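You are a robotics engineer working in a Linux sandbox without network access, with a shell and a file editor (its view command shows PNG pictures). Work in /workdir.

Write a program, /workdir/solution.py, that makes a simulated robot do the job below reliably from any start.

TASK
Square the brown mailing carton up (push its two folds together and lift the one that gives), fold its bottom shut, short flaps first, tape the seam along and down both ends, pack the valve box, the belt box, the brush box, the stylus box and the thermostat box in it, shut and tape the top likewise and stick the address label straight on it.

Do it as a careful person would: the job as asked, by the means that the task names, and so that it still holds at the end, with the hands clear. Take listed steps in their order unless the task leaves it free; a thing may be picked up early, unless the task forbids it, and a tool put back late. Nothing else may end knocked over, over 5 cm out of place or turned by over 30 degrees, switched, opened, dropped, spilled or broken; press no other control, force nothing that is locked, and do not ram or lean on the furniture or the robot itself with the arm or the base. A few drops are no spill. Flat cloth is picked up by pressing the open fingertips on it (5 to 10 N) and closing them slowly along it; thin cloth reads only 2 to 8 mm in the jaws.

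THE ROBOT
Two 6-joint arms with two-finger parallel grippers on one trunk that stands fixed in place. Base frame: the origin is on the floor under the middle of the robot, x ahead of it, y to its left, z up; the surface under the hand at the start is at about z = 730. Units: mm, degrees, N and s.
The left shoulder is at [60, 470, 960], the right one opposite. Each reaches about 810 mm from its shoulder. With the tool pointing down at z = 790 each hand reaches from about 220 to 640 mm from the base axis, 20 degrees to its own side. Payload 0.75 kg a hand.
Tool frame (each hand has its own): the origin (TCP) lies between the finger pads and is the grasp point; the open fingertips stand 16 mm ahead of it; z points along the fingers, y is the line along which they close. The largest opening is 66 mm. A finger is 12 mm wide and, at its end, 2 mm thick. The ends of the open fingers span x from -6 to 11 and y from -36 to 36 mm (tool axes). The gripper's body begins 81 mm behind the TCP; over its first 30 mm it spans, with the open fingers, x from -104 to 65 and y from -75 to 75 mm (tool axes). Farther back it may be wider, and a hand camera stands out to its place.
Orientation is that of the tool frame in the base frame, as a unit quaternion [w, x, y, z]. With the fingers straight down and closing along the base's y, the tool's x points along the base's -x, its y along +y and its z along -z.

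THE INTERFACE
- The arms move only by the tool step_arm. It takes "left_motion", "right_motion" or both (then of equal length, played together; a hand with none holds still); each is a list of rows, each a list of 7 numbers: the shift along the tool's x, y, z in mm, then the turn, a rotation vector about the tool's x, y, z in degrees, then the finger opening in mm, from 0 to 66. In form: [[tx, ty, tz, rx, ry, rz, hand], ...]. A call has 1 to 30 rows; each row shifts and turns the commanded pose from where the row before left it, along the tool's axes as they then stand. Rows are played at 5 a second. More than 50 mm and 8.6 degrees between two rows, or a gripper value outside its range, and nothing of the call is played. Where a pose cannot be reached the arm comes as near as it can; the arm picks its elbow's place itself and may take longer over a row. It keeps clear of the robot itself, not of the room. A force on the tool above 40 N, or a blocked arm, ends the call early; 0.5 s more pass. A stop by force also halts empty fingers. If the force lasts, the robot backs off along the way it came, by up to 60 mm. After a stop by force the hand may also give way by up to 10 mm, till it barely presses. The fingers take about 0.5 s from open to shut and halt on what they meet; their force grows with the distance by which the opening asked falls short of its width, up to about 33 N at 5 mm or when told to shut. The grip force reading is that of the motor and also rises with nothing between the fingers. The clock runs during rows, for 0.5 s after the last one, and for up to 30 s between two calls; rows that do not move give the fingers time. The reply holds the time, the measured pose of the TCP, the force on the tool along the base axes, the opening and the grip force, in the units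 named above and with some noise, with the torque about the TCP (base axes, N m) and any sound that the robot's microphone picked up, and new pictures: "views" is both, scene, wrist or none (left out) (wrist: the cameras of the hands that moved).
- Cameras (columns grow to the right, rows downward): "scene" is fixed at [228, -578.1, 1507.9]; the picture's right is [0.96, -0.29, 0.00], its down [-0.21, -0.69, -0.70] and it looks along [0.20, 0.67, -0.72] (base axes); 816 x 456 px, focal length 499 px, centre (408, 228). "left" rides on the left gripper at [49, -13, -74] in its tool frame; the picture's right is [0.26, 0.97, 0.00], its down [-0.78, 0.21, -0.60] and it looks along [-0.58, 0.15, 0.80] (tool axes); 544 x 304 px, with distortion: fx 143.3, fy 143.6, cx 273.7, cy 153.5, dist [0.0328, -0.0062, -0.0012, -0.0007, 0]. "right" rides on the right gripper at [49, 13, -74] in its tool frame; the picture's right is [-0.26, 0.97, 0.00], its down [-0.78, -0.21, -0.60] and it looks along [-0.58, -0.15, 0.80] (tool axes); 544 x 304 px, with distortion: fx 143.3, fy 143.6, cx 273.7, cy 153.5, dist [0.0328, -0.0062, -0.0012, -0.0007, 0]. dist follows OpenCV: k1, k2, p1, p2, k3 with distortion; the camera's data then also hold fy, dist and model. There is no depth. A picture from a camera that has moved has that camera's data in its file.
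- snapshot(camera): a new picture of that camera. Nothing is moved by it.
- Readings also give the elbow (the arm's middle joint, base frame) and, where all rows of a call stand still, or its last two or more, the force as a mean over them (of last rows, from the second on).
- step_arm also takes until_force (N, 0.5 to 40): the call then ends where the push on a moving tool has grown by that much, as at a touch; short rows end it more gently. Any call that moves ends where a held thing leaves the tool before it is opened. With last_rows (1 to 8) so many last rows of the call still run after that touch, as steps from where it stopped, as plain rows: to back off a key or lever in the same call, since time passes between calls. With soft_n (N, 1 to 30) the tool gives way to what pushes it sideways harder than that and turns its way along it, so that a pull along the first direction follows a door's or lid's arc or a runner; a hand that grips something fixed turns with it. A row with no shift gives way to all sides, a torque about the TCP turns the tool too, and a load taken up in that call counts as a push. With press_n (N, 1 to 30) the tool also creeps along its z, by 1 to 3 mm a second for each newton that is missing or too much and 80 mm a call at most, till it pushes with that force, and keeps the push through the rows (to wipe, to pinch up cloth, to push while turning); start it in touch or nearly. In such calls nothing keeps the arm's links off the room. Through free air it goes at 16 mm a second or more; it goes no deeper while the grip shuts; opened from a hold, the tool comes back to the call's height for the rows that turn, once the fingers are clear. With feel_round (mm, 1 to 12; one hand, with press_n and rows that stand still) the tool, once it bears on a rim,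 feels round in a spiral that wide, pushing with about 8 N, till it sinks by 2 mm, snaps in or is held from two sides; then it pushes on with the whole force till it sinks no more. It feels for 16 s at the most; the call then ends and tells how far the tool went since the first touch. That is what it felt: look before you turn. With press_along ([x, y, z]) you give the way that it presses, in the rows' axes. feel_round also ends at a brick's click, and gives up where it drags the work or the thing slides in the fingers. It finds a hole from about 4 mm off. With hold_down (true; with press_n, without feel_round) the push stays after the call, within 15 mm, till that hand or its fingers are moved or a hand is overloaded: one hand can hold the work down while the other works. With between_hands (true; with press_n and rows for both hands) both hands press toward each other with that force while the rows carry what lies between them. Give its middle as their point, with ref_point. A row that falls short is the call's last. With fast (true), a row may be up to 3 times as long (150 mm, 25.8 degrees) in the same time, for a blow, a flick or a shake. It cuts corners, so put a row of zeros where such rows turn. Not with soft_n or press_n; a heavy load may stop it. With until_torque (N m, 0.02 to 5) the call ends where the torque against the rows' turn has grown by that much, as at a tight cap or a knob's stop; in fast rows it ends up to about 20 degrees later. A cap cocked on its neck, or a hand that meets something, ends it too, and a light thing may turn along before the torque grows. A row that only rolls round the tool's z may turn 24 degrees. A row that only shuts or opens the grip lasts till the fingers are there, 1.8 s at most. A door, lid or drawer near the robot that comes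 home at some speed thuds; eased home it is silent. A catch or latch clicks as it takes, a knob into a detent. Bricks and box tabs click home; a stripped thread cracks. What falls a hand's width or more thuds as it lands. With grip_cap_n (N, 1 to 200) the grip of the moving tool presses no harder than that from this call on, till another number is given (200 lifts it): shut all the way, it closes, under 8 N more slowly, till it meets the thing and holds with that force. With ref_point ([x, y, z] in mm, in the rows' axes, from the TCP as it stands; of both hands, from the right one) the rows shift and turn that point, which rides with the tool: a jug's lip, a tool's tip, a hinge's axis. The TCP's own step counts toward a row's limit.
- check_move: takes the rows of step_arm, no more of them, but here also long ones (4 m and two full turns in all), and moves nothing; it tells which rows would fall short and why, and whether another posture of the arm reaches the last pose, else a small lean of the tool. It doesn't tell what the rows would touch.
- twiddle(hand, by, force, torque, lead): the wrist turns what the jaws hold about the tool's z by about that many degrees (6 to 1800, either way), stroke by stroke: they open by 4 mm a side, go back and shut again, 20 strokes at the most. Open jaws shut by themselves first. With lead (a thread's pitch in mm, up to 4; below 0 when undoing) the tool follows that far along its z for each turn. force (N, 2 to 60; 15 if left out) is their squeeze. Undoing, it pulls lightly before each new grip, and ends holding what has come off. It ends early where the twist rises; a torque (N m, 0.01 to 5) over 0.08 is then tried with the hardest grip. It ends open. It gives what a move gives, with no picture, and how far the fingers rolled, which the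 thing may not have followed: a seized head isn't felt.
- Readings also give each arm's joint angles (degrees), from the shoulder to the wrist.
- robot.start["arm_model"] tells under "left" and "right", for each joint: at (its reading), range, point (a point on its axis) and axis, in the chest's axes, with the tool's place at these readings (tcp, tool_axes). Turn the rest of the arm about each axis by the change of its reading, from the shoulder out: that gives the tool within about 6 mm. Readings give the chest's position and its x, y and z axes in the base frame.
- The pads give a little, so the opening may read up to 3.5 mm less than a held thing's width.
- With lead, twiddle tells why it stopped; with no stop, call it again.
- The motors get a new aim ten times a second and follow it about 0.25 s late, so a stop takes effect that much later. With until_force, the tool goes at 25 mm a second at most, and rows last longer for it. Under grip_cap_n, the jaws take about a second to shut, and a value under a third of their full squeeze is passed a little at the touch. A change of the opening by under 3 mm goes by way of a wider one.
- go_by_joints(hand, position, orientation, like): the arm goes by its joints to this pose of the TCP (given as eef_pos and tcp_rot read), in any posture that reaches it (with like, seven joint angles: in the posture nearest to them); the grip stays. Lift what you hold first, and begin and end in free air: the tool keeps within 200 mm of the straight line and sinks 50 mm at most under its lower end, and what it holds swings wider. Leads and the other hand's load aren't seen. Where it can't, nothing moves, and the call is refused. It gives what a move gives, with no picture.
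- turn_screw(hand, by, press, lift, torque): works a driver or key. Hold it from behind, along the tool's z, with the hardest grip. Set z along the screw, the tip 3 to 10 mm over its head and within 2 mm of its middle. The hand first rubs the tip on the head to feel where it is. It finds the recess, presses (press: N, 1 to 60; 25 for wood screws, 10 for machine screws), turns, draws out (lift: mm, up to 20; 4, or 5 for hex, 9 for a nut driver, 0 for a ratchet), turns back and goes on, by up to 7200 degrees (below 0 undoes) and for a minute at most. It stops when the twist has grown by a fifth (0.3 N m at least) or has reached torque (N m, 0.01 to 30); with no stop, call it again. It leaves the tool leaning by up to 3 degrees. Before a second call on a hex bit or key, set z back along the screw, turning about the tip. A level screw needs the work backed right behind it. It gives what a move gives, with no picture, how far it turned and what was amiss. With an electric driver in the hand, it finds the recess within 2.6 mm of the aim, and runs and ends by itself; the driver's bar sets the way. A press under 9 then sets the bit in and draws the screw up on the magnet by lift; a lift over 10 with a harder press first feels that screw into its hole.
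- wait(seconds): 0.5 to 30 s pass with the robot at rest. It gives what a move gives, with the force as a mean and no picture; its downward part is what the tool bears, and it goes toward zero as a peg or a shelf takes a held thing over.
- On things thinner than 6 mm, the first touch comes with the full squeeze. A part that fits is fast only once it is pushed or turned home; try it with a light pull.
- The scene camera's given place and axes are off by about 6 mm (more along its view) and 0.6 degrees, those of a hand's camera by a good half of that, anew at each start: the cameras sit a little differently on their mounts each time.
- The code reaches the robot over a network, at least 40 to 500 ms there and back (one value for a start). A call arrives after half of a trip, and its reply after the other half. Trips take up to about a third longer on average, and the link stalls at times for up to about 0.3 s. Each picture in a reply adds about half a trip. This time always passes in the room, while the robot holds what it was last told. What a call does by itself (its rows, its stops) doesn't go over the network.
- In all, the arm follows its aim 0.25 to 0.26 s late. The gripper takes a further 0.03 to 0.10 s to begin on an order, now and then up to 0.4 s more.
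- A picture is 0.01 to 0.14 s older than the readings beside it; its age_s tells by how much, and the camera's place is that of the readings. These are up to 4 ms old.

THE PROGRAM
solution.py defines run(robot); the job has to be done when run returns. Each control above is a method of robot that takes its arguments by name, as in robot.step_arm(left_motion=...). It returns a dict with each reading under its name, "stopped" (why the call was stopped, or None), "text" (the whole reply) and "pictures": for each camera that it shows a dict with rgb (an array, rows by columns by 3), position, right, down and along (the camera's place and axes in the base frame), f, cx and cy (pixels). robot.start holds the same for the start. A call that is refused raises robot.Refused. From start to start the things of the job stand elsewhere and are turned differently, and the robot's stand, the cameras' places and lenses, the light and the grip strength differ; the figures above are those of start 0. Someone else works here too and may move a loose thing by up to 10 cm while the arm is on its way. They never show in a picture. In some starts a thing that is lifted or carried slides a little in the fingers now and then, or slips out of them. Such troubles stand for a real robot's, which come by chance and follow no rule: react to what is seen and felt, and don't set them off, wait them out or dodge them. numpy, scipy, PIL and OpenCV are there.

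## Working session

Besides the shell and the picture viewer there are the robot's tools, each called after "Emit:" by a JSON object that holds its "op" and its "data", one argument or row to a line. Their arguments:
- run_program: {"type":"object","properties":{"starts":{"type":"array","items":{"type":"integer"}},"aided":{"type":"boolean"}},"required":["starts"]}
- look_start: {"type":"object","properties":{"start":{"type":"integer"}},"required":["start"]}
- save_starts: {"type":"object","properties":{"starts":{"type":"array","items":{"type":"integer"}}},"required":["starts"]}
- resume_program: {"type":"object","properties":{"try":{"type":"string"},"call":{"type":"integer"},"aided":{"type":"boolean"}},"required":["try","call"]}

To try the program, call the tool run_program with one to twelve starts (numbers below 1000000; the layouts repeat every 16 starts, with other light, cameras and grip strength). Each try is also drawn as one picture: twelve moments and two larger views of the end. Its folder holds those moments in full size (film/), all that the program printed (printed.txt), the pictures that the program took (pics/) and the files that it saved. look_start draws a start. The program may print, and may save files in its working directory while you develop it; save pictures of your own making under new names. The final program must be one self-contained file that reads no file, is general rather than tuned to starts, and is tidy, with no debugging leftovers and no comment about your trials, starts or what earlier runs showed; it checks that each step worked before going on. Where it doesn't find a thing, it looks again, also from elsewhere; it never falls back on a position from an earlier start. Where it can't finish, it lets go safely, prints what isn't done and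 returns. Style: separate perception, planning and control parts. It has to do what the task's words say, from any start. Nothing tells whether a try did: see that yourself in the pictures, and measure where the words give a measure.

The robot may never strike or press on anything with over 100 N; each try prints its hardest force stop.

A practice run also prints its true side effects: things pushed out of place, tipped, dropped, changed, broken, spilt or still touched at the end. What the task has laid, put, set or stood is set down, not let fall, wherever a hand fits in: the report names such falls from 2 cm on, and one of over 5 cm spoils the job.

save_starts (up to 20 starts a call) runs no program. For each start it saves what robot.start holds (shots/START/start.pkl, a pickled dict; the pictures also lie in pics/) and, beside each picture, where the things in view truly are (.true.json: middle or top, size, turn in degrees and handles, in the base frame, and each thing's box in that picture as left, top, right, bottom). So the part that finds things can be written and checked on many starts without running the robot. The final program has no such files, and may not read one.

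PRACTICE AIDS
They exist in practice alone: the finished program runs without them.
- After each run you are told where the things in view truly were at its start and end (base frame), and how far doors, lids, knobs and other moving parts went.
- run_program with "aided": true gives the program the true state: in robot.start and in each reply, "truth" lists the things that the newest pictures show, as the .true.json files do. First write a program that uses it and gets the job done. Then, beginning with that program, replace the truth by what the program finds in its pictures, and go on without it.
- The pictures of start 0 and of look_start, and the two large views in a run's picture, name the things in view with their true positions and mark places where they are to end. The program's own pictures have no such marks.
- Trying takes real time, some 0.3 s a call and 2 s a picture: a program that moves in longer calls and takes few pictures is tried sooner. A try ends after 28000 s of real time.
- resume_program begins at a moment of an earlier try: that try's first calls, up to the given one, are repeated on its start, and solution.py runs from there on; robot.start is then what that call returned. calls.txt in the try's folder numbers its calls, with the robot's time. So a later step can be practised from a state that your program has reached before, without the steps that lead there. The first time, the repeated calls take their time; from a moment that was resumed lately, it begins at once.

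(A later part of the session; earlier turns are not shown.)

```bash
cd /workdir; ls; wc -l src/*; cat solution.py; cat solution_dev.py; cat dev/full.py; cat dev/exp.py
```

```text
crop.py
dev
last.sh
mont.py
ov.py
pics
rep.sh
runs
shots
solution.py
solution_dev.py
src
src_v1
src_v2
src_v3
src_v4
src_v5
start0
viz
  147 src/a_geometry.py
  239 src/b_control.py
  275 src/c1_vision.py
  157 src/c2_eyes.py
  139 src/d1_layout.py
  589 src/d2_moves.py
  296 src/e_job.py
 1842 total
import sys; sys.path.insert(0,'/workdir/dev')
from x_pry import run
import sys; sys.path.insert(0,'/workdir/dev')
from full import *
run=runner(pics=(),patience=5)
"""Runs the job with logging, overlays and checkpoints."""
import sys; sys.path.insert(0,'/workdir/dev')
from data import *
import exp, io, time
SH={'FLAT':FLAT,'TABLE':TABLE,'BOARD':BOARD,'LABEL':LABEL,'GUN':GUN,**BOX_SHAPES}; SN={id(v):k for k,v in SH.items()}
fmt=lambda p:'none' if p is None else f'({p.origin[0]:.0f},{p.origin[1]:.0f},{p.yaw:.1f})'
class P(pickle.Pickler):
    def persistent_id(s,o): return SN.get(id(o)) or ('robot' if isinstance(o,Tap) else None)
class U(pickle.Unpickler):
    def persistent_load(s,k): return SH.get(k) or s.tap
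    def find_class(s,m,n): return getattr(exp,n) if m=='exp' else super().find_class(m,n)
TAP=[None]
def angles():
    d={t['name'][21:].replace(' flap','').replace(' bottom','B').replace(' top','T').replace(' wall','W').replace('left','l').replace('right','r').replace('front','f').replace('back','b'):round(t['now']) for t in TAP[0].now if 'now' in t}
    return ' '.join(f'{k}={d[k]}' for k in sorted(d,key=lambda k:k[::-1]))
def true_of(shape):
    T=TAP[0].truth; n=SN.get(id(shape))
    try:
        if n=='FLAT': return flat_truth(T)
        if n: t=T[{'LABEL':'address label','GUN':'red tape gun'}.get(n,n+' box')]; return Place(t['centre'],t['yaw'])
        t=T['brown mailing carton']; c=V(*t['centre'])
        if c[2]>750: c+=heading(t['yaw']+90)*(81.5 if c[2]>830 else -81.5)
        return Place(c,t['yaw'])
    except KeyError: return None
def true_carton(T):
    n='brown mailing carton'; g=lambda k:T.get(n+' '+k,{}).get('now',np.nan); t=T[n]; c=V(*t['centre']); lw=g('left wall')
    if c[2]<750: return Place(V(*(c+80*cos_sin(lw)[0]*heading(t['yaw']))[:2],730),t['yaw']),dict(skew=90-lw)
    head=c[2]>830; s=1 if head else -1; c=c+81.5*heading(t['yaw']+s*lw); k='bottom' if head else 'top'
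    return Place(V(*c[:2],730),t['yaw']),dict(skew=s*(90-lw),left=g(f'left {k} flap'),right=g(f'right {k} flap'),near=g(f"{'front' if head else 'back'} {k} flap"),far=g(f"{'back' if head else 'front'} {k} flap"))
def overlay(views,things):
    ims=[cv2.resize(draw(v,things),(544,304),interpolation=cv2.INTER_AREA) for v in views]; cv2.imwrite(f'o{TAP[0].n:03d}.jpg',np.hstack(ims))
_match=Eyes.match
def match(views,shape,guess,*a):
    r=_match(views,shape,guess,*a)
    if len(views)<6:
        if id(shape) in SN: print(f'  {TAP[0].n} see {SN[id(shape)]} {fmt(r[0])} {r[1]:.2f} {r[2]} guess {fmt(guess)} true {fmt(true_of(shape))}')
        overlay(views,{shape:r[0]})
    return r
Eyes.match=staticmethod(match)
_carton=Eyes.carton
def carton(s,views,form,guess,*a):
    r=_carton(s,views,form,guess,*a)
    if form:
        try: p,tf=true_carton(TAP[0].truth); t=f'true {fmt(p)} '+' '.join(f'{v:.0f}' for v in tf.values())
        except Exception: t=''
        if r: sh=carton_shape(r[1]); overlay(views,{sh:r[0]}); print(f'  {TAP[0].n} carton {fmt(r[0])}',*[round(r[1][k]) for k in SPREADS if k in form],'%.2f %d'%agreement(views,sh,r[0]),'guess',fmt(guess),t)
        else: print(f'  {TAP[0].n} carton NOT FOUND',t)
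    return r
Eyes.carton=carton
_shoot=Eyes.shoot
def shoot(s,*c):
    vs=_shoot(s,*c)
    for v in vs: v.raw=v.rgb.astype(np.uint8)
    return vs
Eyes.shoot=shoot
PICS=set()
def mark(s,name):
    b=s.body; o=[]
    if name in PICS: r=b.robot.snapshot(camera='scene'); cv2.imwrite(f'v{b.robot.n:03d}_scene{name}.png',r['pictures']['scene']['rgb'][...,::-1]); o=[angles()]
    if name in (): b.robot.snapshot(camera='right'); b.robot.snapshot(camera='left'); o.append(str({k:v for k,v in b.robot.truth.get('address label',{}).items() if k in('centre','yaw')}))
    if name=='gun':
        if s.body.arms['right'].q[3]==0: b.robot.snapshot(camera='right')
        return
    if len(name)<15:
        for h in SIDE: a=b.aim(h); w=b.where(h,a.at); o+=[h[0],'dp',(w.p-a.p).round(),'F',b.force(h).round(),b.width(h)]
    print(' ',b.robot.n,'--',name,*o)
Moves.mark=mark
_taped=Eyes.taped
def taped(views,rim):
    r=_taped(views,rim); print('   taped %.2f'%r); return r
Eyes.taped=staticmethod(taped)
class Stop(Exception): pass
def runner(state=None,until=None,pics=(),extra=None,hook=None,patience=99):
    def run(robot):
        tap=TAP[0]=Tap(robot); PICS.update(pics); out=sys.stdout; sys.stdout=open('dev.txt','w',buffering=1); first=0; seen=set(); count=[0]
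        st=state(robot) if callable(state) else state
        if st:
            u=U(open(glob.glob(f'/workdir/runs/{st[0]}*/ck_{st[1]}.pkl')[0],'rb')); u.tap=tap; job,tap.n,first=u.load()
        else: job=Job(tap)
        def begin(m,k,name):
            if until is not None and k>=until: raise Stop()
            print(f'STEP {k} {name} call {tap.n} t={job.body.reply["clock"]:.0f}')
            r=job.body.reply; job.body.reply={k:v for k,v in r.items() if k!='pictures'}; job.views=[]
            P(open(f'ck_{k}.pkl' if k not in seen else f'ck_{k}_{tap.n}.pkl','wb')).dump((job,tap.n,k)); seen.add(k)
            if hook: hook(job,k)
        Moves.begin=begin
        def let_go(m):
            e=sys.exc_info(); print('   at',[f'{f.name}:{f.lineno}' for f in traceback.extract_tb(e[2])[1:]],'call',tap.n); print('trouble',tap.n,str(e[1])[:90],file=out)
            tap.snapshot(camera='scene'); print('  ',angles()); count[0]+=1
            if count[0]>patience: raise Stop()
            return _let_go(m)
        Moves.let_go=let_go
        try:
            if extra: extra(job)
            else: print('UNDONE',len(job.run(first)),file=out)
            print('END',tap.n,job.body.reply['clock'])
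        except Stop: print('STOPPED',tap.n)
        except Exception as e:
            print('FAILED',repr(e),[f'{f.name}:{f.lineno}' for f in traceback.extract_tb(e.__traceback__)[1:]]); print('FAILED',repr(e),file=out)
        finally: pickle.dump(tap.log,open('log.pkl','wb')); sys.stdout=out
    return run
_let_go=Moves.let_go
def by_clock(*options):
    def pick(robot):
        def t(o):
            u=U(open(glob.glob(f'/workdir/runs/{o[0]}*/ck_{o[1]}.pkl')[0],'rb')); u.tap=None; r=u.load()[0].body.reply
            return abs(r['clock']-robot.start['clock'])+np.abs(V(*r['left_eef_pos'])-robot.start.get('left_eef_pos',r['left_eef_pos'])).sum()
        return min(options,key=t)
    return pick
"""Development harness: loads the parts in src/ and adds logging, checkpoints and truth printing."""
import glob, pickle, copy, os, traceback
for _f in sorted(glob.glob('/workdir/src/*.py')): exec(compile(open(_f).read(),_f,'exec'))
np.set_printoptions(precision=1, suppress=True, linewidth=200)
V=vec
CAL={0:{'left':V(1.1,.3,-.8,-2.6,1.9,-.2, 0,-.2,0,-.1,-1.1,2.2),'right':V(.4,.7,-.7,-.6,.4,-1.1, 0,.4,0,.7,.6,-1.4)},
     3:{'left':V(2.2,-.2,-.2,-5.1,1.2,-1.5, .2,.2,0,-3.5,2.3,1.2),'right':V(-1,.1,-.2,2.8,1.5,-.2, .2,0,0,-.6,.2,-2.4)}}
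def unjpg(b): return cv2.imdecode(np.frombuffer(b,np.uint8),1)[...,::-1].copy()
class Jpg:
    def __init__(s,rgb): s.b=cv2.imencode('.jpg',np.ascontiguousarray(rgb[...,::-1]),[cv2.IMWRITE_JPEG_QUALITY,95,cv2.IMWRITE_JPEG_SAMPLING_FACTOR,cv2.IMWRITE_JPEG_SAMPLING_FACTOR_444])[1].tobytes()
    def __reduce__(s): return unjpg,(s.b,)
class Tap:
    """Counts and logs the calls."""
    def __init__(s,robot,n=0): s.robot=robot; s.n=n; s.start=robot.start; s.Refused=robot.Refused; s.log=[dict(robot.start,n=n)]; s.truth={}; s.see(robot.start)
    def see(s,r):
        s.now=r.get('truth',[])
        for t in s.now: s.truth[t['name']]=t
    def __getattr__(s,k):
        f=getattr(s.robot,k)
        def g(**kw):
            r=f(**kw); s.n+=1; s.log.append(dict(r,n=s.n,call=k,kw=kw,pictures={c:dict(p,rgb=Jpg(p['rgb'])) for c,p in r.get('pictures',{}).items()})); s.see(r); return r
        return g
class Dev(Body):
    def __init__(s,robot,cal=None,state=None):
        Body.__init__(s,Tap(robot))
        if state:
            d=pickle.load(open(glob.glob(f'/workdir/runs/{state[0]}*/ck_{state[1]}.pkl')[0],'rb'))
            s.arms,s.robot.n,s.reply,s.mem=d['arms'],d['n'],d['reply'],d['mem']
        else:
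            s.mem={}
            for h in SIDE:
                if cal is not None: s.arms[h].offset=CAL[cal][h][:6]
                s.anchor(h)
    def ck(s,name):
        pickle.dump(dict(arms=s.arms,n=s.robot.n,reply={k:v for k,v in s.reply.items() if k!='pictures'},mem=s.mem),open(f'ck_{name}.pkl','wb')); print('checkpoint',name,'call',s.robot.n)
    def pic(s,c,name=''):
        r=s.robot.snapshot(camera=c); cv2.imwrite(f'v{s.robot.n:03d}_{c}{name}.png',r['pictures'][c]['rgb'][...,::-1]); return r
    def show(s,*hands,tag=''):
        o=[]
        for h in hands:
            a=s.aim(h); w=s.where(h,a.at); o+=[h[0],'p',w.p,'dp',w.p-a.p,'dR',rotvec(w.R@a.R.T).round(),'F',s.force(h).round(),'w',s.width(h)]
        print(s.robot.n,tag,*o)
    def thing(s,name):
        for k,t in s.robot.truth.items():
            if k.endswith(name): return t
    def angles(s):
        d={t['name'][21:].replace(' flap','').replace(' bottom','B').replace(' top','T').replace(' wall','W'):round(t['now'],1) for t in s.robot.now if 'now' in t}
        c=[t for t in s.robot.now if t['name'].endswith('carton')]
        print('    ',' '.join(f'{k}={d[k]:g}' for k in sorted(d,key=lambda k:k[::-1])))
def experiment(cal=None,state=None):
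    def deco(f):
        def run(robot):
            b=Dev(robot,cal,state)
            try: f(b)
            except Trouble as e: print('TROUBLE',e); print(''.join(traceback.format_tb(e.__traceback__)[1:2])); b.pic('scene')
            finally: pickle.dump(b.robot.log,open('log.pkl','wb'))
        return run
    return deco
HAND=np.array([(x,y,z) for x in(-15,15) for y in(-75,0,75) for z in(-81,-111)]+[(x,y,z) for x in(-104,-60) for y in(-21,21) for z in(-92,-128)]+[(65,y,z) for y in(-25,25) for z in(-66,-111)]+[(x,y,z) for x,y in((40,0),(-40,0),(0,40),(0,-40)) for z in(-140,-200,-235)],float)
def boxdist(P,lo,hi):
    d=np.maximum(lo-P,P-hi); return np.where(d.max(1)>0,np.linalg.norm(np.maximum(d,0),axis=1),d.max(1)).min()
class Dry(Dev):
    """Kinematics only: prints the joint angles and clearances of each move."""
    feeder=V(559,-280,0); quiet=False
    def __init__(s,state=None):
        if state: d=pickle.load(open(glob.glob(f'/workdir/runs/{state[0]}*/ck_{state[1]}.pkl')[0],'rb')); s.arms,s.mem,s.reply=d['arms'],d['mem'],d['reply']
        else:
            s.arms={h:Arm(h) for h in SIDE}; s.mem={}
            for h,a in s.arms.items(): a.q=PARK[h]; a.aim=Way(*forward(h,a.q))
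        s.robot=s; s.n=0; s.t=0; s.sounds=[]
    def play(s,steps,still=0,**o):
        n=max(map(len,steps.values())); s.t+=n/5+.7; pts={}
        for h,a in s.arms.items():
            Q=[q for q,_ in steps.get(h,[(a.q,0)])]; Q+=Q[-1:]*(n-len(Q)); pts[h]=np.array([p+HAND@R.T for p,R in (forward(h,q) for q in Q)])
        gap=min(np.linalg.norm(l[:,None]-r[None],axis=2).min() for l,r in zip(pts['left'],pts['right']))
        fr=[f for f in traceback.extract_stack() if f.filename.endswith(('d_job.py','solution.py')) and f.name not in('both','enter','approach','park')][-1]
        for h,st in steps.items():
            a=s.arms[h]; Q=np.array([a.q]+[q for q,_ in st]); a.q,a.aim=st[-1]; P=pts[h].reshape(-1,3)
            c=dict(table=P[:,2].min()-730,slab=boxdist(P,V(-400,-700,0),V(170,700,833)),feeder=boxdist(P,s.feeder+V(-60,-62,0),s.feeder+V(85,62,805)),hands=gap)
            w=[f'{k}={v:.0f}' for k,v in c.items() if v<(20 if k!='hands' else 33)]
            if Q[:,2].min()<50: w+=[f'q3={Q[:,2].min():.0f}']
            if np.abs(Q[:,4]).min()<12 and traceback.extract_stack()[-2].name!='swing': w+=['q5~0']
            if np.abs(Q[:,[3,5]]).max()>165: w+=['limit']
            if np.abs(np.diff(Q,axis=0)).max()>14: w+=[f'step={np.abs(np.diff(Q,axis=0)).max():.0f}']
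            if w or not s.quiet: print(fr.name[:12],fr.lineno,h[0],len(st),a.q.round(),*w)
    def joints(s,h): return s.arms[h].q
    def wait(s,seconds): s.t+=seconds
    def pic(s,*a): pass
    def ck(s,*a): pass
    def show(s,*a,**k): pass
    def angles(s): pass
    def thing(s,n): pass
_experiment=experiment
def experiment(cal=None,state=None):
    def deco(f):
        if f.__module__=='__main__': f(Dry(state))
        return _experiment(cal,state)(f)
    return deco
def gunpose(b,C,G):
    t=b.thing('gun'); d=G.T@(V(*t['handles'][0])-V(*t['centre'])); c=G.T@(V(*t['centre'])-C)
    L=np.degrees(np.arctan2(-d[0],d[2]))-10.6; co,s=cos_sin(L)
    heard=[l for r in b.robot.log[getattr(b,'_h',0):] for l in r.get('text','').split('\n') if l.startswith('heard')]
    b._h=len(b.robot.log); print('     gun roller',V(c[0]+141*s-48*co,c[1]-1.5*d[1],c[2]-141*co-48*s),'lean',round(L,1),heard)
Dev.gunpose=gunpose; Dry.gunpose=lambda *a:None
def true_place(b,z,guess):
    if isinstance(b,Dry): return Place(V(*guess[:2],z),guess[2])
    b.pic('scene'); t=b.thing('carton'); c=V(*t['centre']); c+=heading(t['yaw']+90)*(81.5 if c[2]>830 else -81.5); print('   carton',c[:2],t['yaw'],end=''); b.angles()
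    return Place(V(*c[:2],z),t['yaw'])
def job(b):
    j=Moves(b); j.__dict__.update(b.mem)
    def mark(name): print('--',name); b.pic('scene',name); b.angles(); b.show('left','right')
    j.mark=mark; return j
def save(j,name):
    j.body.mem={k:v for k,v in j.__dict__.items() if k not in('body','eyes','mark')}; j.body.ck(name)
at=lambda p,z:Place(V(p[0],p[1],z),p[2])
Dry.quiet=True
Dry.snapshot=lambda *a,**k:None
```

```bash
cd /workdir; cat src/a_geometry.py src/b_control.py
```

```text
from functools import partial

import numpy as np
import cv2
from scipy.spatial import ConvexHull
from scipy.spatial.transform import Rotation


# ======================================================================================
# Geometry and kinematics (mm, degrees, N; base frame unless told otherwise)
# ======================================================================================

def vec(*a):
    return np.array(a, float)


X, Y, Z = np.eye(3)


def unit(v):
    return np.asarray(v, float) / np.linalg.norm(v)


def cos_sin(angle):
    return np.cos(np.radians(angle)), np.sin(np.radians(angle))


def heading(angle):
    return vec(*cos_sin(angle), 0)


def bearing(v):
    return np.degrees(np.arctan2(v[1], v[0]))


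def wrap(angle, period=360.0):
    return (angle + period / 2) % period - period / 2


def rx(angle):
    c, s = cos_sin(angle)
    return np.array([[1, 0, 0], [0, c, -s], [0, s, c]])


def ry(angle):
    c, s = cos_sin(angle)
    return np.array([[c, 0, s], [0, 1, 0], [-s, 0, c]])


def rz(angle):
    c, s = cos_sin(angle)
    return np.array([[c, -s, 0], [s, c, 0], [0, 0, 1]])


def rot(rotvec):
    return cv2.Rodrigues(np.radians(np.asarray(rotvec, float)))[0]


def rotvec(R):
    return Rotation.from_matrix(R).as_rotvec(degrees=True)


def cross(a, b):
    return vec(a[1] * b[2] - a[2] * b[1], a[2] * b[0] - a[0] * b[2], a[0] * b[1] - a[1] * b[0])


def pointing(yaw, pitch, roll=0.0):
    """Tool axes with the fingers toward `yaw`, `pitch` below level; at roll 0 they close sideways."""
    return rz(yaw) @ ry(90 + pitch) @ rz(roll)


SIDE = {'left': 1, 'right': -1}
JOINT_LOW = vec(-175, -104, 2, -175, -105, -175)
JOINT_HIGH = vec(175, 70, 178, 175, 126, 175)
JOINT_SIGN = {'left': vec(-1, 1, 1, -1, 1, -1), 'right': np.ones(6)}
UPPER_ARM, FOREARM, WRIST_TO_TCP = vec(60, 0, 300), 300.0, 200.0


def shoulder(hand):
    return vec(60, 470 * SIDE[hand], 960)


def chain(hand, q):
    """Points and directions of the six joint axes, and the tool pose."""
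    R1 = rz(q[0])
    R2 = R1 @ ry(q[1])
    R3 = R2 @ ry(q[2])
    R4 = R3 @ rz(q[3])
    R6 = R4 @ ry(q[4]) @ rz(q[5])
    base = shoulder(hand)
    elbow = base + R2 @ UPPER_ARM
    wrist = elbow + FOREARM * R3[:, 2]
    points = np.array([base, base, elbow, wrist, wrist, wrist])
    axes = np.array([Z, R1[:, 1], R1[:, 1], R3[:, 2], R4[:, 1], R6[:, 2]])
    return points, axes, wrist + WRIST_TO_TCP * R6[:, 2], R6


def forward(hand, q):
    return chain(hand, q)[2:]


def postures(hand, p, R):
    """All joint vectors (elbow up) that put the tool at this pose; the wrist's roll may lie beyond its stops."""
    w = p - WRIST_TO_TCP * R[:, 2] - shoulder(hand)
    upper, d = np.linalg.norm(UPPER_ARM), np.linalg.norm(w)
    if not 60 < d < upper + FOREARM - 1:
        return []
    crook = np.degrees(np.arctan2(UPPER_ARM[0], UPPER_ARM[2]))
    q1 = bearing(w)
    q2 = np.degrees(np.arctan2(np.hypot(w[0], w[1]), w[2])
                    - np.arccos((upper ** 2 + d ** 2 - FOREARM ** 2) / (2 * upper * d))) - crook
    q3 = 180 + crook - np.degrees(np.arccos((upper ** 2 + FOREARM ** 2 - d ** 2) / (2 * upper * FOREARM)))
    M = (rz(q1) @ ry(q2 + q3)).T @ R
    found = []
    for s in (1, -1):
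        q = vec(q1, q2, q3, bearing(s * M[:2, 2]), s * np.degrees(np.arccos(np.clip(M[2, 2], -1, 1))),
                bearing((-s * M[2, 0], s * M[2, 1])))
        if (q >= JOINT_LOW)[:5].all() and (q <= JOINT_HIGH)[:5].all():
            found.append(q)
    return found


def inverse(hand, p, R, near=vec(0, 0, 90, 0, 60, 0)):
    found = (vec(*q[:5], near[5] + wrap(q[5] - near[5])) for q in postures(hand, p, R))
    return min(found, key=lambda q: np.abs(q - near)[3:].sum(), default=None)


def between(a, b, share):
    """A posture on the way from a to b. While the wrist passes through straight, the other joints pause."""
    q = a + share * (b - a)
    if a[4] * b[4] < 0:
        band = min(12 / abs(a[4] - b[4]), 0.3)
        first, last = np.clip(a[4] / (a[4] - b[4]) + vec(-band, band), 0, 1)
        others = [0, 1, 2, 3, 5]
        q[others] = (a + (min(share, first) + max(share - last, 0)) / (first + 1 - last) * (b - a))[others]
    return q


def read_pose(reply, hand):
    w, x, y, z = reply[hand + '_tcp_rot']
    return vec(*reply[hand + '_eef_pos']), Rotation.from_quat([x, y, z, w]).as_matrix()


def read_joints(reply, hand):
    coarse = vec(*reply[hand + '_joint angles'])[[0, 1, 3, 4, 5, 6]] * JOINT_SIGN[hand]
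    fine = inverse(hand, *read_pose(reply, hand), coarse)
    return fine if fine is not None and np.abs(fine - coarse).max() < 1 else coarse
# ======================================================================================
# Control: true poses and wanted forces are turned into rows for the soft, sagging arms
# ======================================================================================

STIFFNESS = np.radians(vec(80, 265, 227, 38, 66, 10.4))     # N m per degree of each joint
FRICTION = vec(0.22, 0.57, 0.45, 0.17, 0.11, 0.33)          # degrees by which a joint stops short
UNCARRIED = (0.7, 0.8, 0.1)                                 # kg that sag at elbow, wrist and hand
FINGERTIP = vec(0, 0, 16)
NO_FORCE = np.zeros(3)


class Trouble(Exception):
    """A step did not come off."""


class FellShort(Trouble):
    """An arm could not follow its rows."""


class Way:
    """A way point: the tool's point `at` goes to `p` and pushes there with the force `push`."""

    def __init__(self, p, R, grip=None, push=NO_FORCE, at=np.zeros(3)):
        self.R, self.grip, self.push, self.at = R, grip, np.asarray(push, float), at
        self.p = np.asarray(p, float)

    def point(self, at):
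        return self.p + self.R @ (at - self.at)

    def toward(self, goal, share):
        start = self.point(goal.at)
        return Way(start + share * (goal.p - start), self.R @ rot(share * rotvec(self.R.T @ goal.R)),
                   goal.grip, self.push + share * (goal.push - self.push), goal.at)

    def moved(self, shift=NO_FORCE, grip=None, push=NO_FORCE):
        return Way(self.p + shift, self.R, grip, push, self.at)

    @property
    def tcp(self):
        return self.p - self.R @ self.at


class Place:
    """Where a thing stands: its origin and the way its first axis points."""

    def __init__(self, origin, yaw):
        self.origin, self.yaw, self.R = np.asarray(origin, float), float(yaw), rz(yaw)

    def point(self, *local):
        return self.origin + self.R @ vec(*local)

    def local(self, point):
        return (point - self.origin) @ self.R

    def shifted(self, *local, turn=0.0):
        return Place(self.point(*local), self.yaw + turn)

    def toward(self, other, share):
        return Place(self.origin + share * (other.origin - self.origin), self.yaw + share * wrap(other.yaw - self.yaw))

    def gap(self, other, radius=100.0):
        """By how much a point `radius` from the origin differs, at most, between the two places."""
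        return np.linalg.norm((self.origin - other.origin)[:2]) + radius * abs(np.radians(wrap(self.yaw - other.yaw)))

    def way(self, local, R, grip=None, push=NO_FORCE, at=FINGERTIP):
        return Way(self.point(*local), self.R @ R, grip, self.R @ push, at)


class Arm:
    """One arm's calibration, what it was last told, and the model of its sag and friction."""

    def __init__(self, hand):
        self.hand = hand
        self.offset = np.zeros(6)       # true joint angles less the read ones
        self.bias = np.zeros(6)         # what the sag model was seen to miss
        self.drag = np.zeros(6)         # the way in which each joint last slid
        self.load = (0.0, np.zeros(3))  # mass and centre of what the hand carries
        self.grip = 66.0
        self.q = self.aim = self.command = None

    def lead(self, q, way, drag):
        """By how much the motors must be told to go beyond q to get there and push as wanted."""
        points, axes, tcp, R = chain(self.hand, q)
        loads = [(points[2], 9.81 * UNCARRIED[0] * Z, 2), (points[3], 9.81 * UNCARRIED[1] * Z, 3),
                 (tcp - 100 * R[:, 2], 9.81 * UNCARRIED[2] * Z, 6),
                 (tcp + R @ self.load[1], 9.81 * self.load[0] * Z, 6), (tcp + R @ way.at, way.push, 6)]
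        torque = np.zeros(6)
        for place, force, joints in loads:
            torque[:joints] += (np.cross(place - points, force) * axes).sum(1)[:joints] / 1000
        return torque / STIFFNESS + drag * FRICTION + self.bias

    def rows(self, steps):
        """Rows for a list of (joint angles, way point), each with the state that it leaves."""
        q, drag, command, grip, out = self.q, self.drag, self.command, self.grip, []
        for q_next, way in steps:
            drag = np.clip(drag + (q_next - q) / 0.25, -1, 1)
            q, grip = q_next, grip if way.grip is None else float(way.grip)
            p, R = forward(self.hand, q - self.offset + self.lead(q, way, drag))
            shift, turn = command[1].T @ (p - command[0]), rotvec(command[1].T @ R)
            shift *= min(1, 49.5 / max(np.linalg.norm(shift), 1e-9))
            turn *= min(1, 8.5 / max(np.linalg.norm(turn), 1e-9))
            command = (command[0] + command[1] @ shift, command[1] @ rot(turn))
            out.append(([float(v) for v in (*shift, *turn, grip)], (q, way, drag, command, grip)))
        return out

    def within_stops(self, q):
        return vec(*q[:5], self.offset[5] + np.clip(q[5] - self.offset[5], -173, 173))

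    def solve(self, ways):
        q, steps = self.q, []
        for way in ways:
            q_next = inverse(self.hand, way.tcp, way.R, q)
            if q_next is None or np.abs(q_next - q).max() > 45:
                raise Trouble(f'the {self.hand} hand cannot reach {way.p.round()}')
            q = self.within_stops(q_next)
            steps.append((q, way))
        return steps


class Body:
    """Both arms and the link to the robot."""

    def __init__(self, robot):
        self.robot, self.reply = robot, robot.start
        self.arms = {hand: Arm(hand) for hand in SIDE}

    def joints(self, hand):
        return read_joints(self.reply, hand) + self.arms[hand].offset

    def where(self, hand, at=np.zeros(3)):
        """The measured true pose, as a way point of the tool's point `at`."""
        p, R = forward(hand, self.joints(hand))
        return Way(p + R @ at, R, at=at)

    def aim(self, hand):
        return self.arms[hand].aim

    def lag(self, hand):
        """By how much the tool lies off its aim."""
        return self.where(hand, self.aim(hand).at).p - self.aim(hand).p

    def width(self, hand):
        return self.reply[hand + '_grip_width']

    def force(self, hand):
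        return vec(*self.reply.get(hand + '_mean force', self.reply[hand + '_force']))

    def twist(self, hand):
        """The size of the torque about the tool's z, in N m, less that of the load's weight."""
        R, (mass, centre) = self.aim(hand).R, self.arms[hand].load
        return abs((self.reply[hand + '_moment'] + cross(R @ centre, 9.81e-3 * mass * Z)) @ R[:, 2])

    def anchor(self, hand, q=None):
        """Gives the arm an absolute command, so that the rows after it start from a known one."""
        arm = self.arms[hand]
        now = self.joints(hand)
        q = now if q is None else q
        arm.q, arm.aim = q, Way(*forward(hand, q))
        arm.drag, arm.bias = np.clip((q - now) / 0.25, -1, 1), np.zeros(6)
        told = q - arm.offset + arm.lead(q, arm.aim, arm.drag)
        arm.command = p, R = forward(hand, told)
        x, y, z, w = Rotation.from_matrix(R).as_quat()
        like = np.insert(told * JOINT_SIGN[hand], 2, 0.0)
        self.reply = self.robot.go_by_joints(hand=hand, position=p.tolist(), orientation=[w, x, y, z],
                                             like=like.tolist())

    def play(self, steps, still=0, **options):
        """Plays (joint angles, way point) steps of one or both arms together."""
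        count = max(len(s) for s in steps.values()) + still
        rows = {hand: self.arms[hand].rows(s + s[-1:] * (count - len(s))) for hand, s in steps.items()}
        for first in range(0, count, 30):
            part = {hand: r[first:first + 30] for hand, r in rows.items()}
            self.reply = self.robot.step_arm(**{hand + '_motion': [row for row, _ in r] for hand, r in part.items()},
                                             **options)
            for hand, r in part.items():
                arm = self.arms[hand]
                arm.q, arm.aim, arm.drag, arm.command, arm.grip = r[-1][1]
            if self.reply['stopped']:
                for hand in part:
                    arm = self.arms[hand]
                    arm.q, arm.aim, arm.command = self.joints(hand), self.where(hand), read_pose(self.reply, hand)
                raise Trouble(self.reply['stopped'])
            if 'out of reach' in self.reply['text']:
                for hand in part:
                    self.anchor(hand)
                raise FellShort('an arm cannot follow its path')

    def move(self, speed=30.0, turn=6.0, still=0, **paths):
        """Straight moves through way points, given by hand; the two hands keep in step."""
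        paths = {hand: [w] if isinstance(w, Way) else w for hand, w in paths.items()}
        last = {hand: self.arms[hand].aim for hand in paths}
        fine = {hand: [] for hand in paths}
        for goals in zip(*paths.values()):
            pairs = [(last[hand], goal) for hand, goal in zip(paths, goals)]
            count = max(int(np.ceil(max(np.linalg.norm(b.p - a.point(b.at)) / speed,
                                        np.linalg.norm(b.tcp - a.tcp) / 40,
                                        np.linalg.norm(rotvec(a.R.T @ b.R)) / turn,
                                        np.linalg.norm(b.push - a.push) / 6, 1e-3))) for a, b in pairs)
            for hand, (a, b) in zip(paths, pairs):
                fine[hand] += [a.toward(b, (i + 1) / count) for i in range(count)]
                last[hand] = b
        self.play({hand: self.arms[hand].solve(ways) for hand, ways in fine.items()}, still)

    def swing(self, grip=None, **goals):
        """Moves in free air, straight in the joints, to joint angles given by hand."""
        count = 1
        while True:
            steps = {}
            for hand, goal in goals.items():
                path = [between(self.arms[hand].q, goal, i / count) for i in range(count + 1)]
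                steps[hand] = [(q, Way(*forward(hand, q), grip)) for q in path]
            excess = max(max(np.linalg.norm(b.p - a.p) / 42, np.linalg.norm(rotvec(a.R.T @ b.R)) / 7.5,
                             np.abs(qb - qa).max() / 12)
                         for s in steps.values() for (qa, a), (qb, b) in zip(s, s[1:]))
            if excess <= 1:
                break
            count = max(count + 1, int(count * excess))
        try:
            self.play({hand: s[1:] for hand, s in steps.items()})
        except FellShort:
            for hand, goal in goals.items():
                self.anchor(hand, goal)

    def wait(self, seconds):
        self.reply = self.robot.wait(seconds=seconds)

    def settle(self, *hands, within=1.5, tries=2):
        """In free air: takes out what the arms are seen to lie off their aims."""
        for _ in range(tries):
            off = [hand for hand in hands if np.linalg.norm(self.lag(hand)) > within]
            if not off:
                return
            for hand in off:
                arm = self.arms[hand]
                miss = arm.q - self.joints(hand)
                miss[np.abs(miss) < 0.07] = 0
                arm.bias = np.clip(arm.bias + miss, -4, 4)
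                arm.drag = np.where(miss * arm.drag < 0, 0.8 * np.sign(miss), arm.drag)
            self.play({hand: [(self.arms[hand].q, self.aim(hand))] for hand in off})
```

```bash
cd /workdir; sed -n 1,300p src/d2_moves.py
```

```text
# ======================================================================================
# Planning, part 2: the steps of the job, as way points in the frames of the things
# ======================================================================================

HANDS = {'left': -1, 'right': 1}        # the end of the carton at which each hand works
PARK = {'left': vec(-20, -25, 95, 0, 80, 0), 'right': vec(-15, -25, 95, 0, 80, 0)}

# Where each box goes in the carton (u, v), how far along it the fingers hold it, and the pitch that fits the hand in.
SLOTS = {'valve': (-50, 36, 20, 96), 'belt': (54, 32, 18, 98), 'brush': (-60, -36, 16, 101),
         'stylus': (64, -36, 12, 105), 'thermostat': (5, -36, 0, 79)}

TIP_EDGE = vec(-6, 0, 16)
GUN_TO_TOOL = pointing(0, 90, 180)
GUN_GRIP, GUN_ROLLER, GUN_RIM, GUN_MASS = vec(-42, -17.5, 20), vec(141, -48, 29), vec(141, -48, 0), vec(25, 0, 29)
GUN_READY = vec(0, -15, 113, 0, -18, 0)
GUN_BULK = np.vstack([drum(38, 11, 52, (4, 54))[::3], block((-157, 153), (-60, -6), (4, 54))])
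LABEL_SPOT = (4, -41, 1.5)                              # on the near top flap, beside the seam
HANGING_LABEL = block((-20, 0, 20), [-20], (70, 85))    # points of the pinched label's lower half, in the tool's frame


def pinch_height(size):
    return size[2] - min(size[2] - 9, 18)


def ease(hand, way):
    """How far, in degrees, the arm stays from its stops and from being straight at this way point."""
    return max((min(q[4], q[2] - 35, (JOINT_HIGH - q).min(), (q - JOINT_LOW).min()) for q in postures(hand, way.tcp, way.R)), default=-99)


class Moves:
    """The hands' motions for each step, given where the things are."""

    def __init__(self, body, room):
        self.body, self.room = body, room
        self.gun_from = None        # while the gun is held: the place from which it was lifted
        self.gun_grip = GUN_GRIP    # the point of its handle that lies between the fingers
        self.box_from = None        # while a box is held: the grasp in which it was found
        self.label_held = False

    def travel(self, grip=None, **goals):
        for leg in self.room.route({hand: arm.q for hand, arm in self.body.arms.items()}, goals):
            self.body.swing(grip, **leg)

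    def carrying(self, hand, mass=0.0, centre=np.zeros(3), points=np.zeros((0, 3))):
        self.body.arms[hand].load, self.room.carried[hand] = (mass, centre), points

    def approach(self, grip=None, wrist_up=(), **ways):
        """Swings to way points in free air; the hands named in `wrist_up` bend their wrists the other way."""
        goals = {}
        for hand, way in ways.items():
            found = [q for q in postures(hand, way.tcp, way.R) if (q[4] < 0) == (hand in wrist_up)]
            if not found:
                raise Trouble(f'the {hand} hand cannot reach {way.p.round()}')
            goals[hand] = self.body.arms[hand].within_stops(found[0])
        self.travel(grip, **goals)

    def park(self, *hands):
        self.travel(**{hand: PARK[hand] for hand in hands or HANDS})

    def withdraw(self):
        """After a mishap: both hands go back along their fingers and up, and start afresh from there."""
        for hand in HANDS:
            for back, up in (12, 8), (0, 50), (0, 50), (0, 50), (0, 50), (0, 50):
                now = self.body.aim(hand)
                if (now.tcp + np.vstack([FINGERTIP, self.room.carried[hand]]) @ now.R.T)[:, 2].min() < TABLE_Z + 290:
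                    try:
                        self.body.move(**{hand: now.moved(up * Z - back * now.R[:, 2])}, speed=20)
                    except Trouble:
                        continue
            self.body.anchor(hand)

    def let_go(self):
        """After a mishap: frees the hands, and puts back what they still hold."""
        body = self.body
        self.withdraw()
        try:
            if self.gun_from and body.width('right') > 15:
                self.park('left')
                self.put_gun_back()
            if self.box_from and body.width('left') > 15:
                self.approach(left=self.box_from.moved(160 * Z))
                body.move(left=[self.box_from.moved(30 * Z), self.box_from, self.box_from.moved(grip=66)], speed=12, still=2)
                body.move(left=self.box_from.moved(160 * Z))
        except Trouble:
            self.withdraw()
        self.gun_from = self.box_from = None
        self.carrying('left')
        self.carrying('right')

    def both(self, make, *specs, hands=HANDS, **options):
        self.body.move(**{hand: [make(HANDS[hand], *spec) for spec in specs] for hand in hands}, **options)

    def enter(self, make, *spec, hands=HANDS, wrist_up=()):
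        self.approach(make(1, *spec).grip, wrist_up, **{hand: make(HANDS[hand], *spec) for hand in hands})

    def gaze(self, aside=0, distance=260, pitch=58, **targets):
        """Points the hand cameras, fingers shut, at these points: from the shoulders' side, or from `aside` of it."""
        ways = {}
        for hand, target in targets.items():
            yaw = bearing(target - shoulder(hand)) - SIDE[hand] * aside
            options = (Way(target - distance * R[:, 2], R) for R in (pointing(yaw, pitch + more) for more in (0, -10, 10, -20, 20, 30)))
            ways[hand] = max(options, key=lambda way: min(ease(hand, way), 12))
        self.approach(0, **ways)
        self.body.wait(0.5)

    # ---- the flat carton; its frame is in its middle and its folds lie 190 mm to either side ----

    def slide_flat(self, flat, goal, last_look):
        """Presses on the flat carton with both hands and draws it over the table."""
        def finger(end, place, z, push=0.0, drag=NO_FORCE):
            way = place.way((100 * end - 30, 0, z + rise[end]), pointing(90 + 90 * end, 66), 0)
            return way.moved(push=drag - push * Z)

        via, rise = self.room.detour(flat, goal), {-1: 0.0, 1: 0.0}
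        self.enter(finger, flat, 150)
        self.both(finger, (flat, 35))
        self.body.settle('left', 'right', within=3)
        last_look()
        self.both(finger, (flat, 14), (flat, 11, 4.5), speed=8)
        self.mark('press')
        rise = {end: np.clip(self.body.lag(hand)[2], -4, 8) - 2 for hand, end in HANDS.items()}
        for start, end in (flat, via), (via, goal):
            drag = 3.5 * (end.origin - start.origin) / max(start.gap(end), 15)
            self.both(finger, (start, 11, 4.5, drag), (end, 11, 4.5, drag), (end, 11, 4.5, drag), speed=10, turn=3)
        self.mark('slid')
        self.both(finger, (goal, 11, 4.5), (goal, 16), speed=10)
        self.both(finger, (goal, 150))

    def square_up(self, flat, opened, last_look):
        """The left hand backs the left fold, the right one pushes and lifts the right fold, from the angle to which it has `opened`.
        It takes it well past upright, since the creases spring back."""
        def backstop(u, z, pitch, push=NO_FORCE):
            return flat.way((u, 0, z), pointing(0, pitch), 60, push, TIP_EDGE)

        def pusher(u, z, pitch, push=NO_FORCE):
            return flat.way((u, 0, z + rise), pointing(180, pitch), 60, push, TIP_EDGE)

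        def backing(angle, force):
            pitch = np.interp(angle, (25, 90), (75, 45))
            return backstop(-194, 12 * cos_sin(pitch)[0], pitch, vec(0.36 * force, 0, -5))

        def raising(angle, push=NO_FORCE):
            c, s = cos_sin(angle)
            return pusher(18 + 162 * c, 4 + 160 * s, np.interp(angle, (20, 70), (65, 55)), push)

        def bending(angle, pitch, down=0.0):
            """The flat ends of the fingers bear on the upper fold, and hold it by friction."""
            c, s = cos_sin(angle)
            return pusher(18 + 162 * c, 4 + 163.5 * s, pitch, -down * Z)

        body, rise = self.body, 0.0
        if opened:
            self.approach(60, left=backing(opened, 0).moved(190 * Z), right=raising(opened - 15).moved(110 * Z))
            body.move(left=backing(opened, 0), right=raising(opened - 15), speed=12)
        else:
            self.approach(60, left=backstop(-200, 170, 75), right=pusher(210, 170, 65))
            body.move(left=backstop(-200, 22, 75), right=pusher(210, 22, 65))
            body.settle('left', 'right')
            last_look()
            body.move(left=backstop(-193, 3, 75, -5 * Z), right=pusher(210, 7, 65, -4 * Z), speed=5)
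            rise = np.clip(flat.local(body.where('right', TIP_EDGE).p)[2] - 6, -4, 7)      # the table's height, as felt
            self.mark(f'felt {rise:.1f}')
            body.move(right=[pusher(210, 8.5, 65), pusher(198, 8, 65)], speed=5)
            rise -= body.lag('right')[2]
            body.move(right=pusher(181, 8, 65), speed=5)
            fold = np.clip(flat.local(body.where('right', TIP_EDGE).p)[0], 178, 194) - 2
            self.mark('touch')
            body.move(left=[backing(0, f) for f in (10, 16, 16, 20)], speed=4,
                      right=[pusher(fold, z, 65, vec(-f, 0, -down)) for z, f, down in ((8, 10, 1), (8, 16, 0.5), (16, 16, 0), (22, 20, 0))])
            self.mark('lift')
            if body.lag('right') @ flat.R[:, 0] < -22:
                raise Trouble('the fingers have slipped off the fold')
        arc = [(angle, f) for angle, f in ((12, 20), (25, 14), (40, 8), (60, 4), (80, 2), (92, 2)) if angle > opened]
        body.move(left=[backing(*step) for step in arc], right=[raising(angle, -f * X) for angle, f in arc], speed=8, turn=4)
        body.move(right=[bending(95, 55), bending(96, 58, 3.5), bending(97, 75, 6)], turn=4)
        self.mark('up')
        body.move(left=[backstop(-225, 40, 50), backstop(-290, 230, 50)])
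        body.move(right=[bending(101, 75, 7), bending(113, 75, 7)], speed=8)
        self.mark('over')
        if body.lag('right')[2] < -7:
            raise Trouble('the fingers have slipped off the upper fold')
        body.move(right=[bending(126, 72, 5.5), bending(140, 68, 4)], speed=8)
        body.wait(6)
        self.mark('bent')
        body.move(right=[bending(125, 64), raising(105), raising(85), raising(65)], speed=10)
        body.move(right=pusher(160, 260, 58), speed=20)

    # ---- carrying the carton between both hands ----

    @staticmethod
    def clasp(spot, spins):
        """Way points of both hands' open fingertips on a spot of the end walls."""
        def make(end, centre, yaw, roll, tilts, gap, squeeze):
            G, R = rz(yaw) @ rx(roll), pointing(90 + 90 * end, 0, spins[end > 0]) @ ry(tilts[end > 0])
            return Way(centre + G @ (spot + end * (113.5 + gap) * X), G @ R, 60, squeeze * (0.06 * Z - end * G[:, 0]), FINGERTIP)
        return make

    def stand_on_head(self, tube, goal):
        """Lifts the lying tube by its end walls and stands it on its top flaps."""
        hands = self.clasp(vec(0, -12, 10), (45, -45))
        start, end = tube.origin + 83.5 * Z, goal.origin + 131.5 * Z
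        middle = vec(*(start + end)[:2] / 2, 905)
        tilts, squeeze = (25, 25), 8
        self.enter(hands, start + 130 * Z, tube.yaw, 0, tilts, 45, 0, wrist_up=HANDS)
        self.both(hands, (start, tube.yaw, 0, tilts, 25, 0))
        self.body.settle('left', 'right', within=3)
        self.both(hands, (start, tube.yaw, 0, tilts, 0, 0), (start, tube.yaw, 0, tilts, 0, squeeze), speed=6)
        self.mark('clasp')
        self.both(hands, (start + 50 * Z, tube.yaw, 0, tilts, 0, squeeze), (middle, (tube.yaw + goal.yaw) / 2, -45, tilts, 0, squeeze),
                  (end + 30 * Z, goal.yaw, -90, tilts, 0, squeeze), speed=15, turn=5)
        self.mark('rolled')
        self.both(hands, (end - 2 * Z, goal.yaw, -90, tilts, 0, squeeze), speed=5)
        self.both(hands, (end - 2 * Z, goal.yaw, -90, tilts, 0, 0), (end, goal.yaw, -90, tilts, 25, 0), speed=8)
        self.both(hands, (end + 130 * Z, goal.yaw, -90, tilts, 35, 0))

    def turn_over(self, carton, goal):
        """Lifts the carton off its top flaps and sets it down on its taped bottom."""
        hands = self.clasp(vec(0, 0, -10), (0, 180))
        start, end = carton.origin + 131.5 * Z, goal.origin + 52.5 * Z
        middle = vec(*(start + end)[:2] / 2, 950)
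        low, level, steep, squeeze = (15, -35), (0, 0), (-48, 42), 12
        self.enter(hands, start + 80 * Z, carton.yaw, 0, (5, -30), 30, 0, wrist_up=['left'])
        self.both(hands, (start, carton.yaw, 0, low, 22, 0))
        self.body.settle('left', 'right', within=3)
        self.both(hands, (start, carton.yaw, 0, low, 0, 0), (start, carton.yaw, 0, low, 0, squeeze), speed=6)
        self.both(hands, (start + 30 * Z, carton.yaw, 0, (10, -30), 0, squeeze),
                  *((middle, goal.yaw, roll, level, 0, squeeze) for roll in (0, 90, 180)),
                  (end + 25 * Z, goal.yaw, 180, steep, 0, squeeze), speed=15, turn=5)
        self.both(hands, (end - 2 * Z, goal.yaw, 180, steep, 0, squeeze), speed=5)
        self.both(hands, (end - 2 * Z, goal.yaw, 180, steep, 0, 0), (end, goal.yaw, 180, steep, 30, 0), speed=8)
        self.both(hands, (end + 150 * Z, goal.yaw, 180, steep, 45, 0))

    def carry(self, carton, goal, loaded):
        """Moves the standing carton by its end walls: the empty one just clear of the table, the loaded one sliding."""
        hands = self.clasp(vec(0, 20 * loaded, 0), (0, 0))
        height, lift, pitches, squeeze = (70, 0, (39, 54), 10) if loaded else (140, 12, (22, 48), 11)
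        start, end = carton.origin + height * Z, goal.origin + height * Z
        self.enter(hands, start + 110 * Z, carton.yaw, 0, (10, 45), 35, 0, wrist_up=['left'])
        self.both(hands, (start, carton.yaw, 0, pitches, 22, 0))
        self.body.settle('left', 'right', within=3)
        self.both(hands, (start, carton.yaw, 0, pitches, 0, 0), (start, carton.yaw, 0, pitches, 0, squeeze), speed=6)
        self.both(hands, (start + lift * Z, carton.yaw, 0, pitches, 0, squeeze), (end + lift * Z, goal.yaw, 0, pitches, 0, squeeze),
                  speed=10, turn=3)
        self.both(hands, (end - 2 * Z, goal.yaw, 0, pitches, 0, squeeze), (end - 2 * Z, goal.yaw, 0, pitches, 0, 0), speed=5)
        self.both(hands, (end, goal.yaw, 0, pitches, 15, 0), speed=8)
        self.both(hands, (end + 90 * Z, goal.yaw, 0, (10, 45), 25, 0))

    # ---- flaps; `rim` has its origin in the middle of the opening, level with the long flaps' hinges ----

    def flare_long_flaps(self, rim, angle, folded):
        """Bends both long flaps outward, which makes room for the hands between them."""
        def finger(end, v, z, push=NO_FORCE):
            u = np.interp(v, (20, 55), (22 * end, -12 - 20 * end))
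            return rim.way((u, -end * v, z), pointing(90 + 90 * end, 56, 90 + 90 * end), 0, push)

        def on_flap(end, angle, push):
            c, s = cos_sin(angle)
            return finger(end, 81.5 + 60 * s - 4 * c, 60 * c + 4 * s, push * vec(0, -end * c, -s))

        if folded:
            self.enter(finger, 0, 110)
            self.body.settle('left', 'right')
            self.both(finger, (0, 25), (25, 28), (55, 48), speed=8)
        else:
            self.enter(finger, 60, 105)
            self.both(finger, (60, 60), speed=20)
        self.both(on_flap, (0, 0), (25, 2), (50, 2.5), ((50 + angle) / 2, 2.7), (angle, 2.7), speed=10)
        self.body.wait(3)
        self.mark('flared')
        self.both(on_flap, (0.7 * angle, 0), (0.4 * angle, 0), speed=15)
        self.both(finger, (100, 110))

    def fold_short_flaps(self, rim, loaded):
        """Folds both short flaps far beyond level and holds them there, so that they spring back to about level.
        In the loaded carton the tall boxes stop the left one early."""
        def finger(end, u, z, pitch, push=NO_FORCE):
            return rim.way((end * u, 0, z), rx(12 * (end > 0)) @ pointing(90 + 90 * end, pitch, 90 + 90 * end), 8, push)

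        def on_flap(end, angle, push):
            angle = min(angle, {-1: 130 if loaded else 145, 1: 154 if loaded else 158}[end])
            c, s = cos_sin(angle)
            return finger(end, 111.5 - 50 * s + 5 * c, -3.5 + 50 * c + 5 * s, np.interp(angle, (0, 90, 150), (60, 68, 86 if end > 0 else 78)),
                          -push * vec(end * c, 0, s))

        self.enter(finger, 145, 110, 60)
        self.both(finger, (135, 50, 60), speed=20)
        self.body.settle('left', 'right', within=3)
        self.both(on_flap, (0, 0), (30, 2.5), (60, 4), (90, 4.5), (115, 5), (140, 6), (160, 6.5), speed=9)
        self.body.wait(9)
        self.mark('short')
        self.both(on_flap, (90, 0), (55, 0), speed=15)
        self.both(finger, (110, 115, 60))

    def fold_long_flaps(self, rim, loaded):
        """Lifts the flared long flaps and creases them shut; they spring about half way back.
        The hands take turns, and the one that waits holds the carton and the short flaps down."""
        def finger(end, v, z, push=NO_FORCE, lean=0.0):
            R = rx(lean) @ pointing(max(170, 95 - rim.yaw), 50, 180) if end > 0 else pointing(0, 55)
            return rim.way((-10 + 20 * loaded if end > 0 else -28, -end * v, z), R, 0, push)
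```

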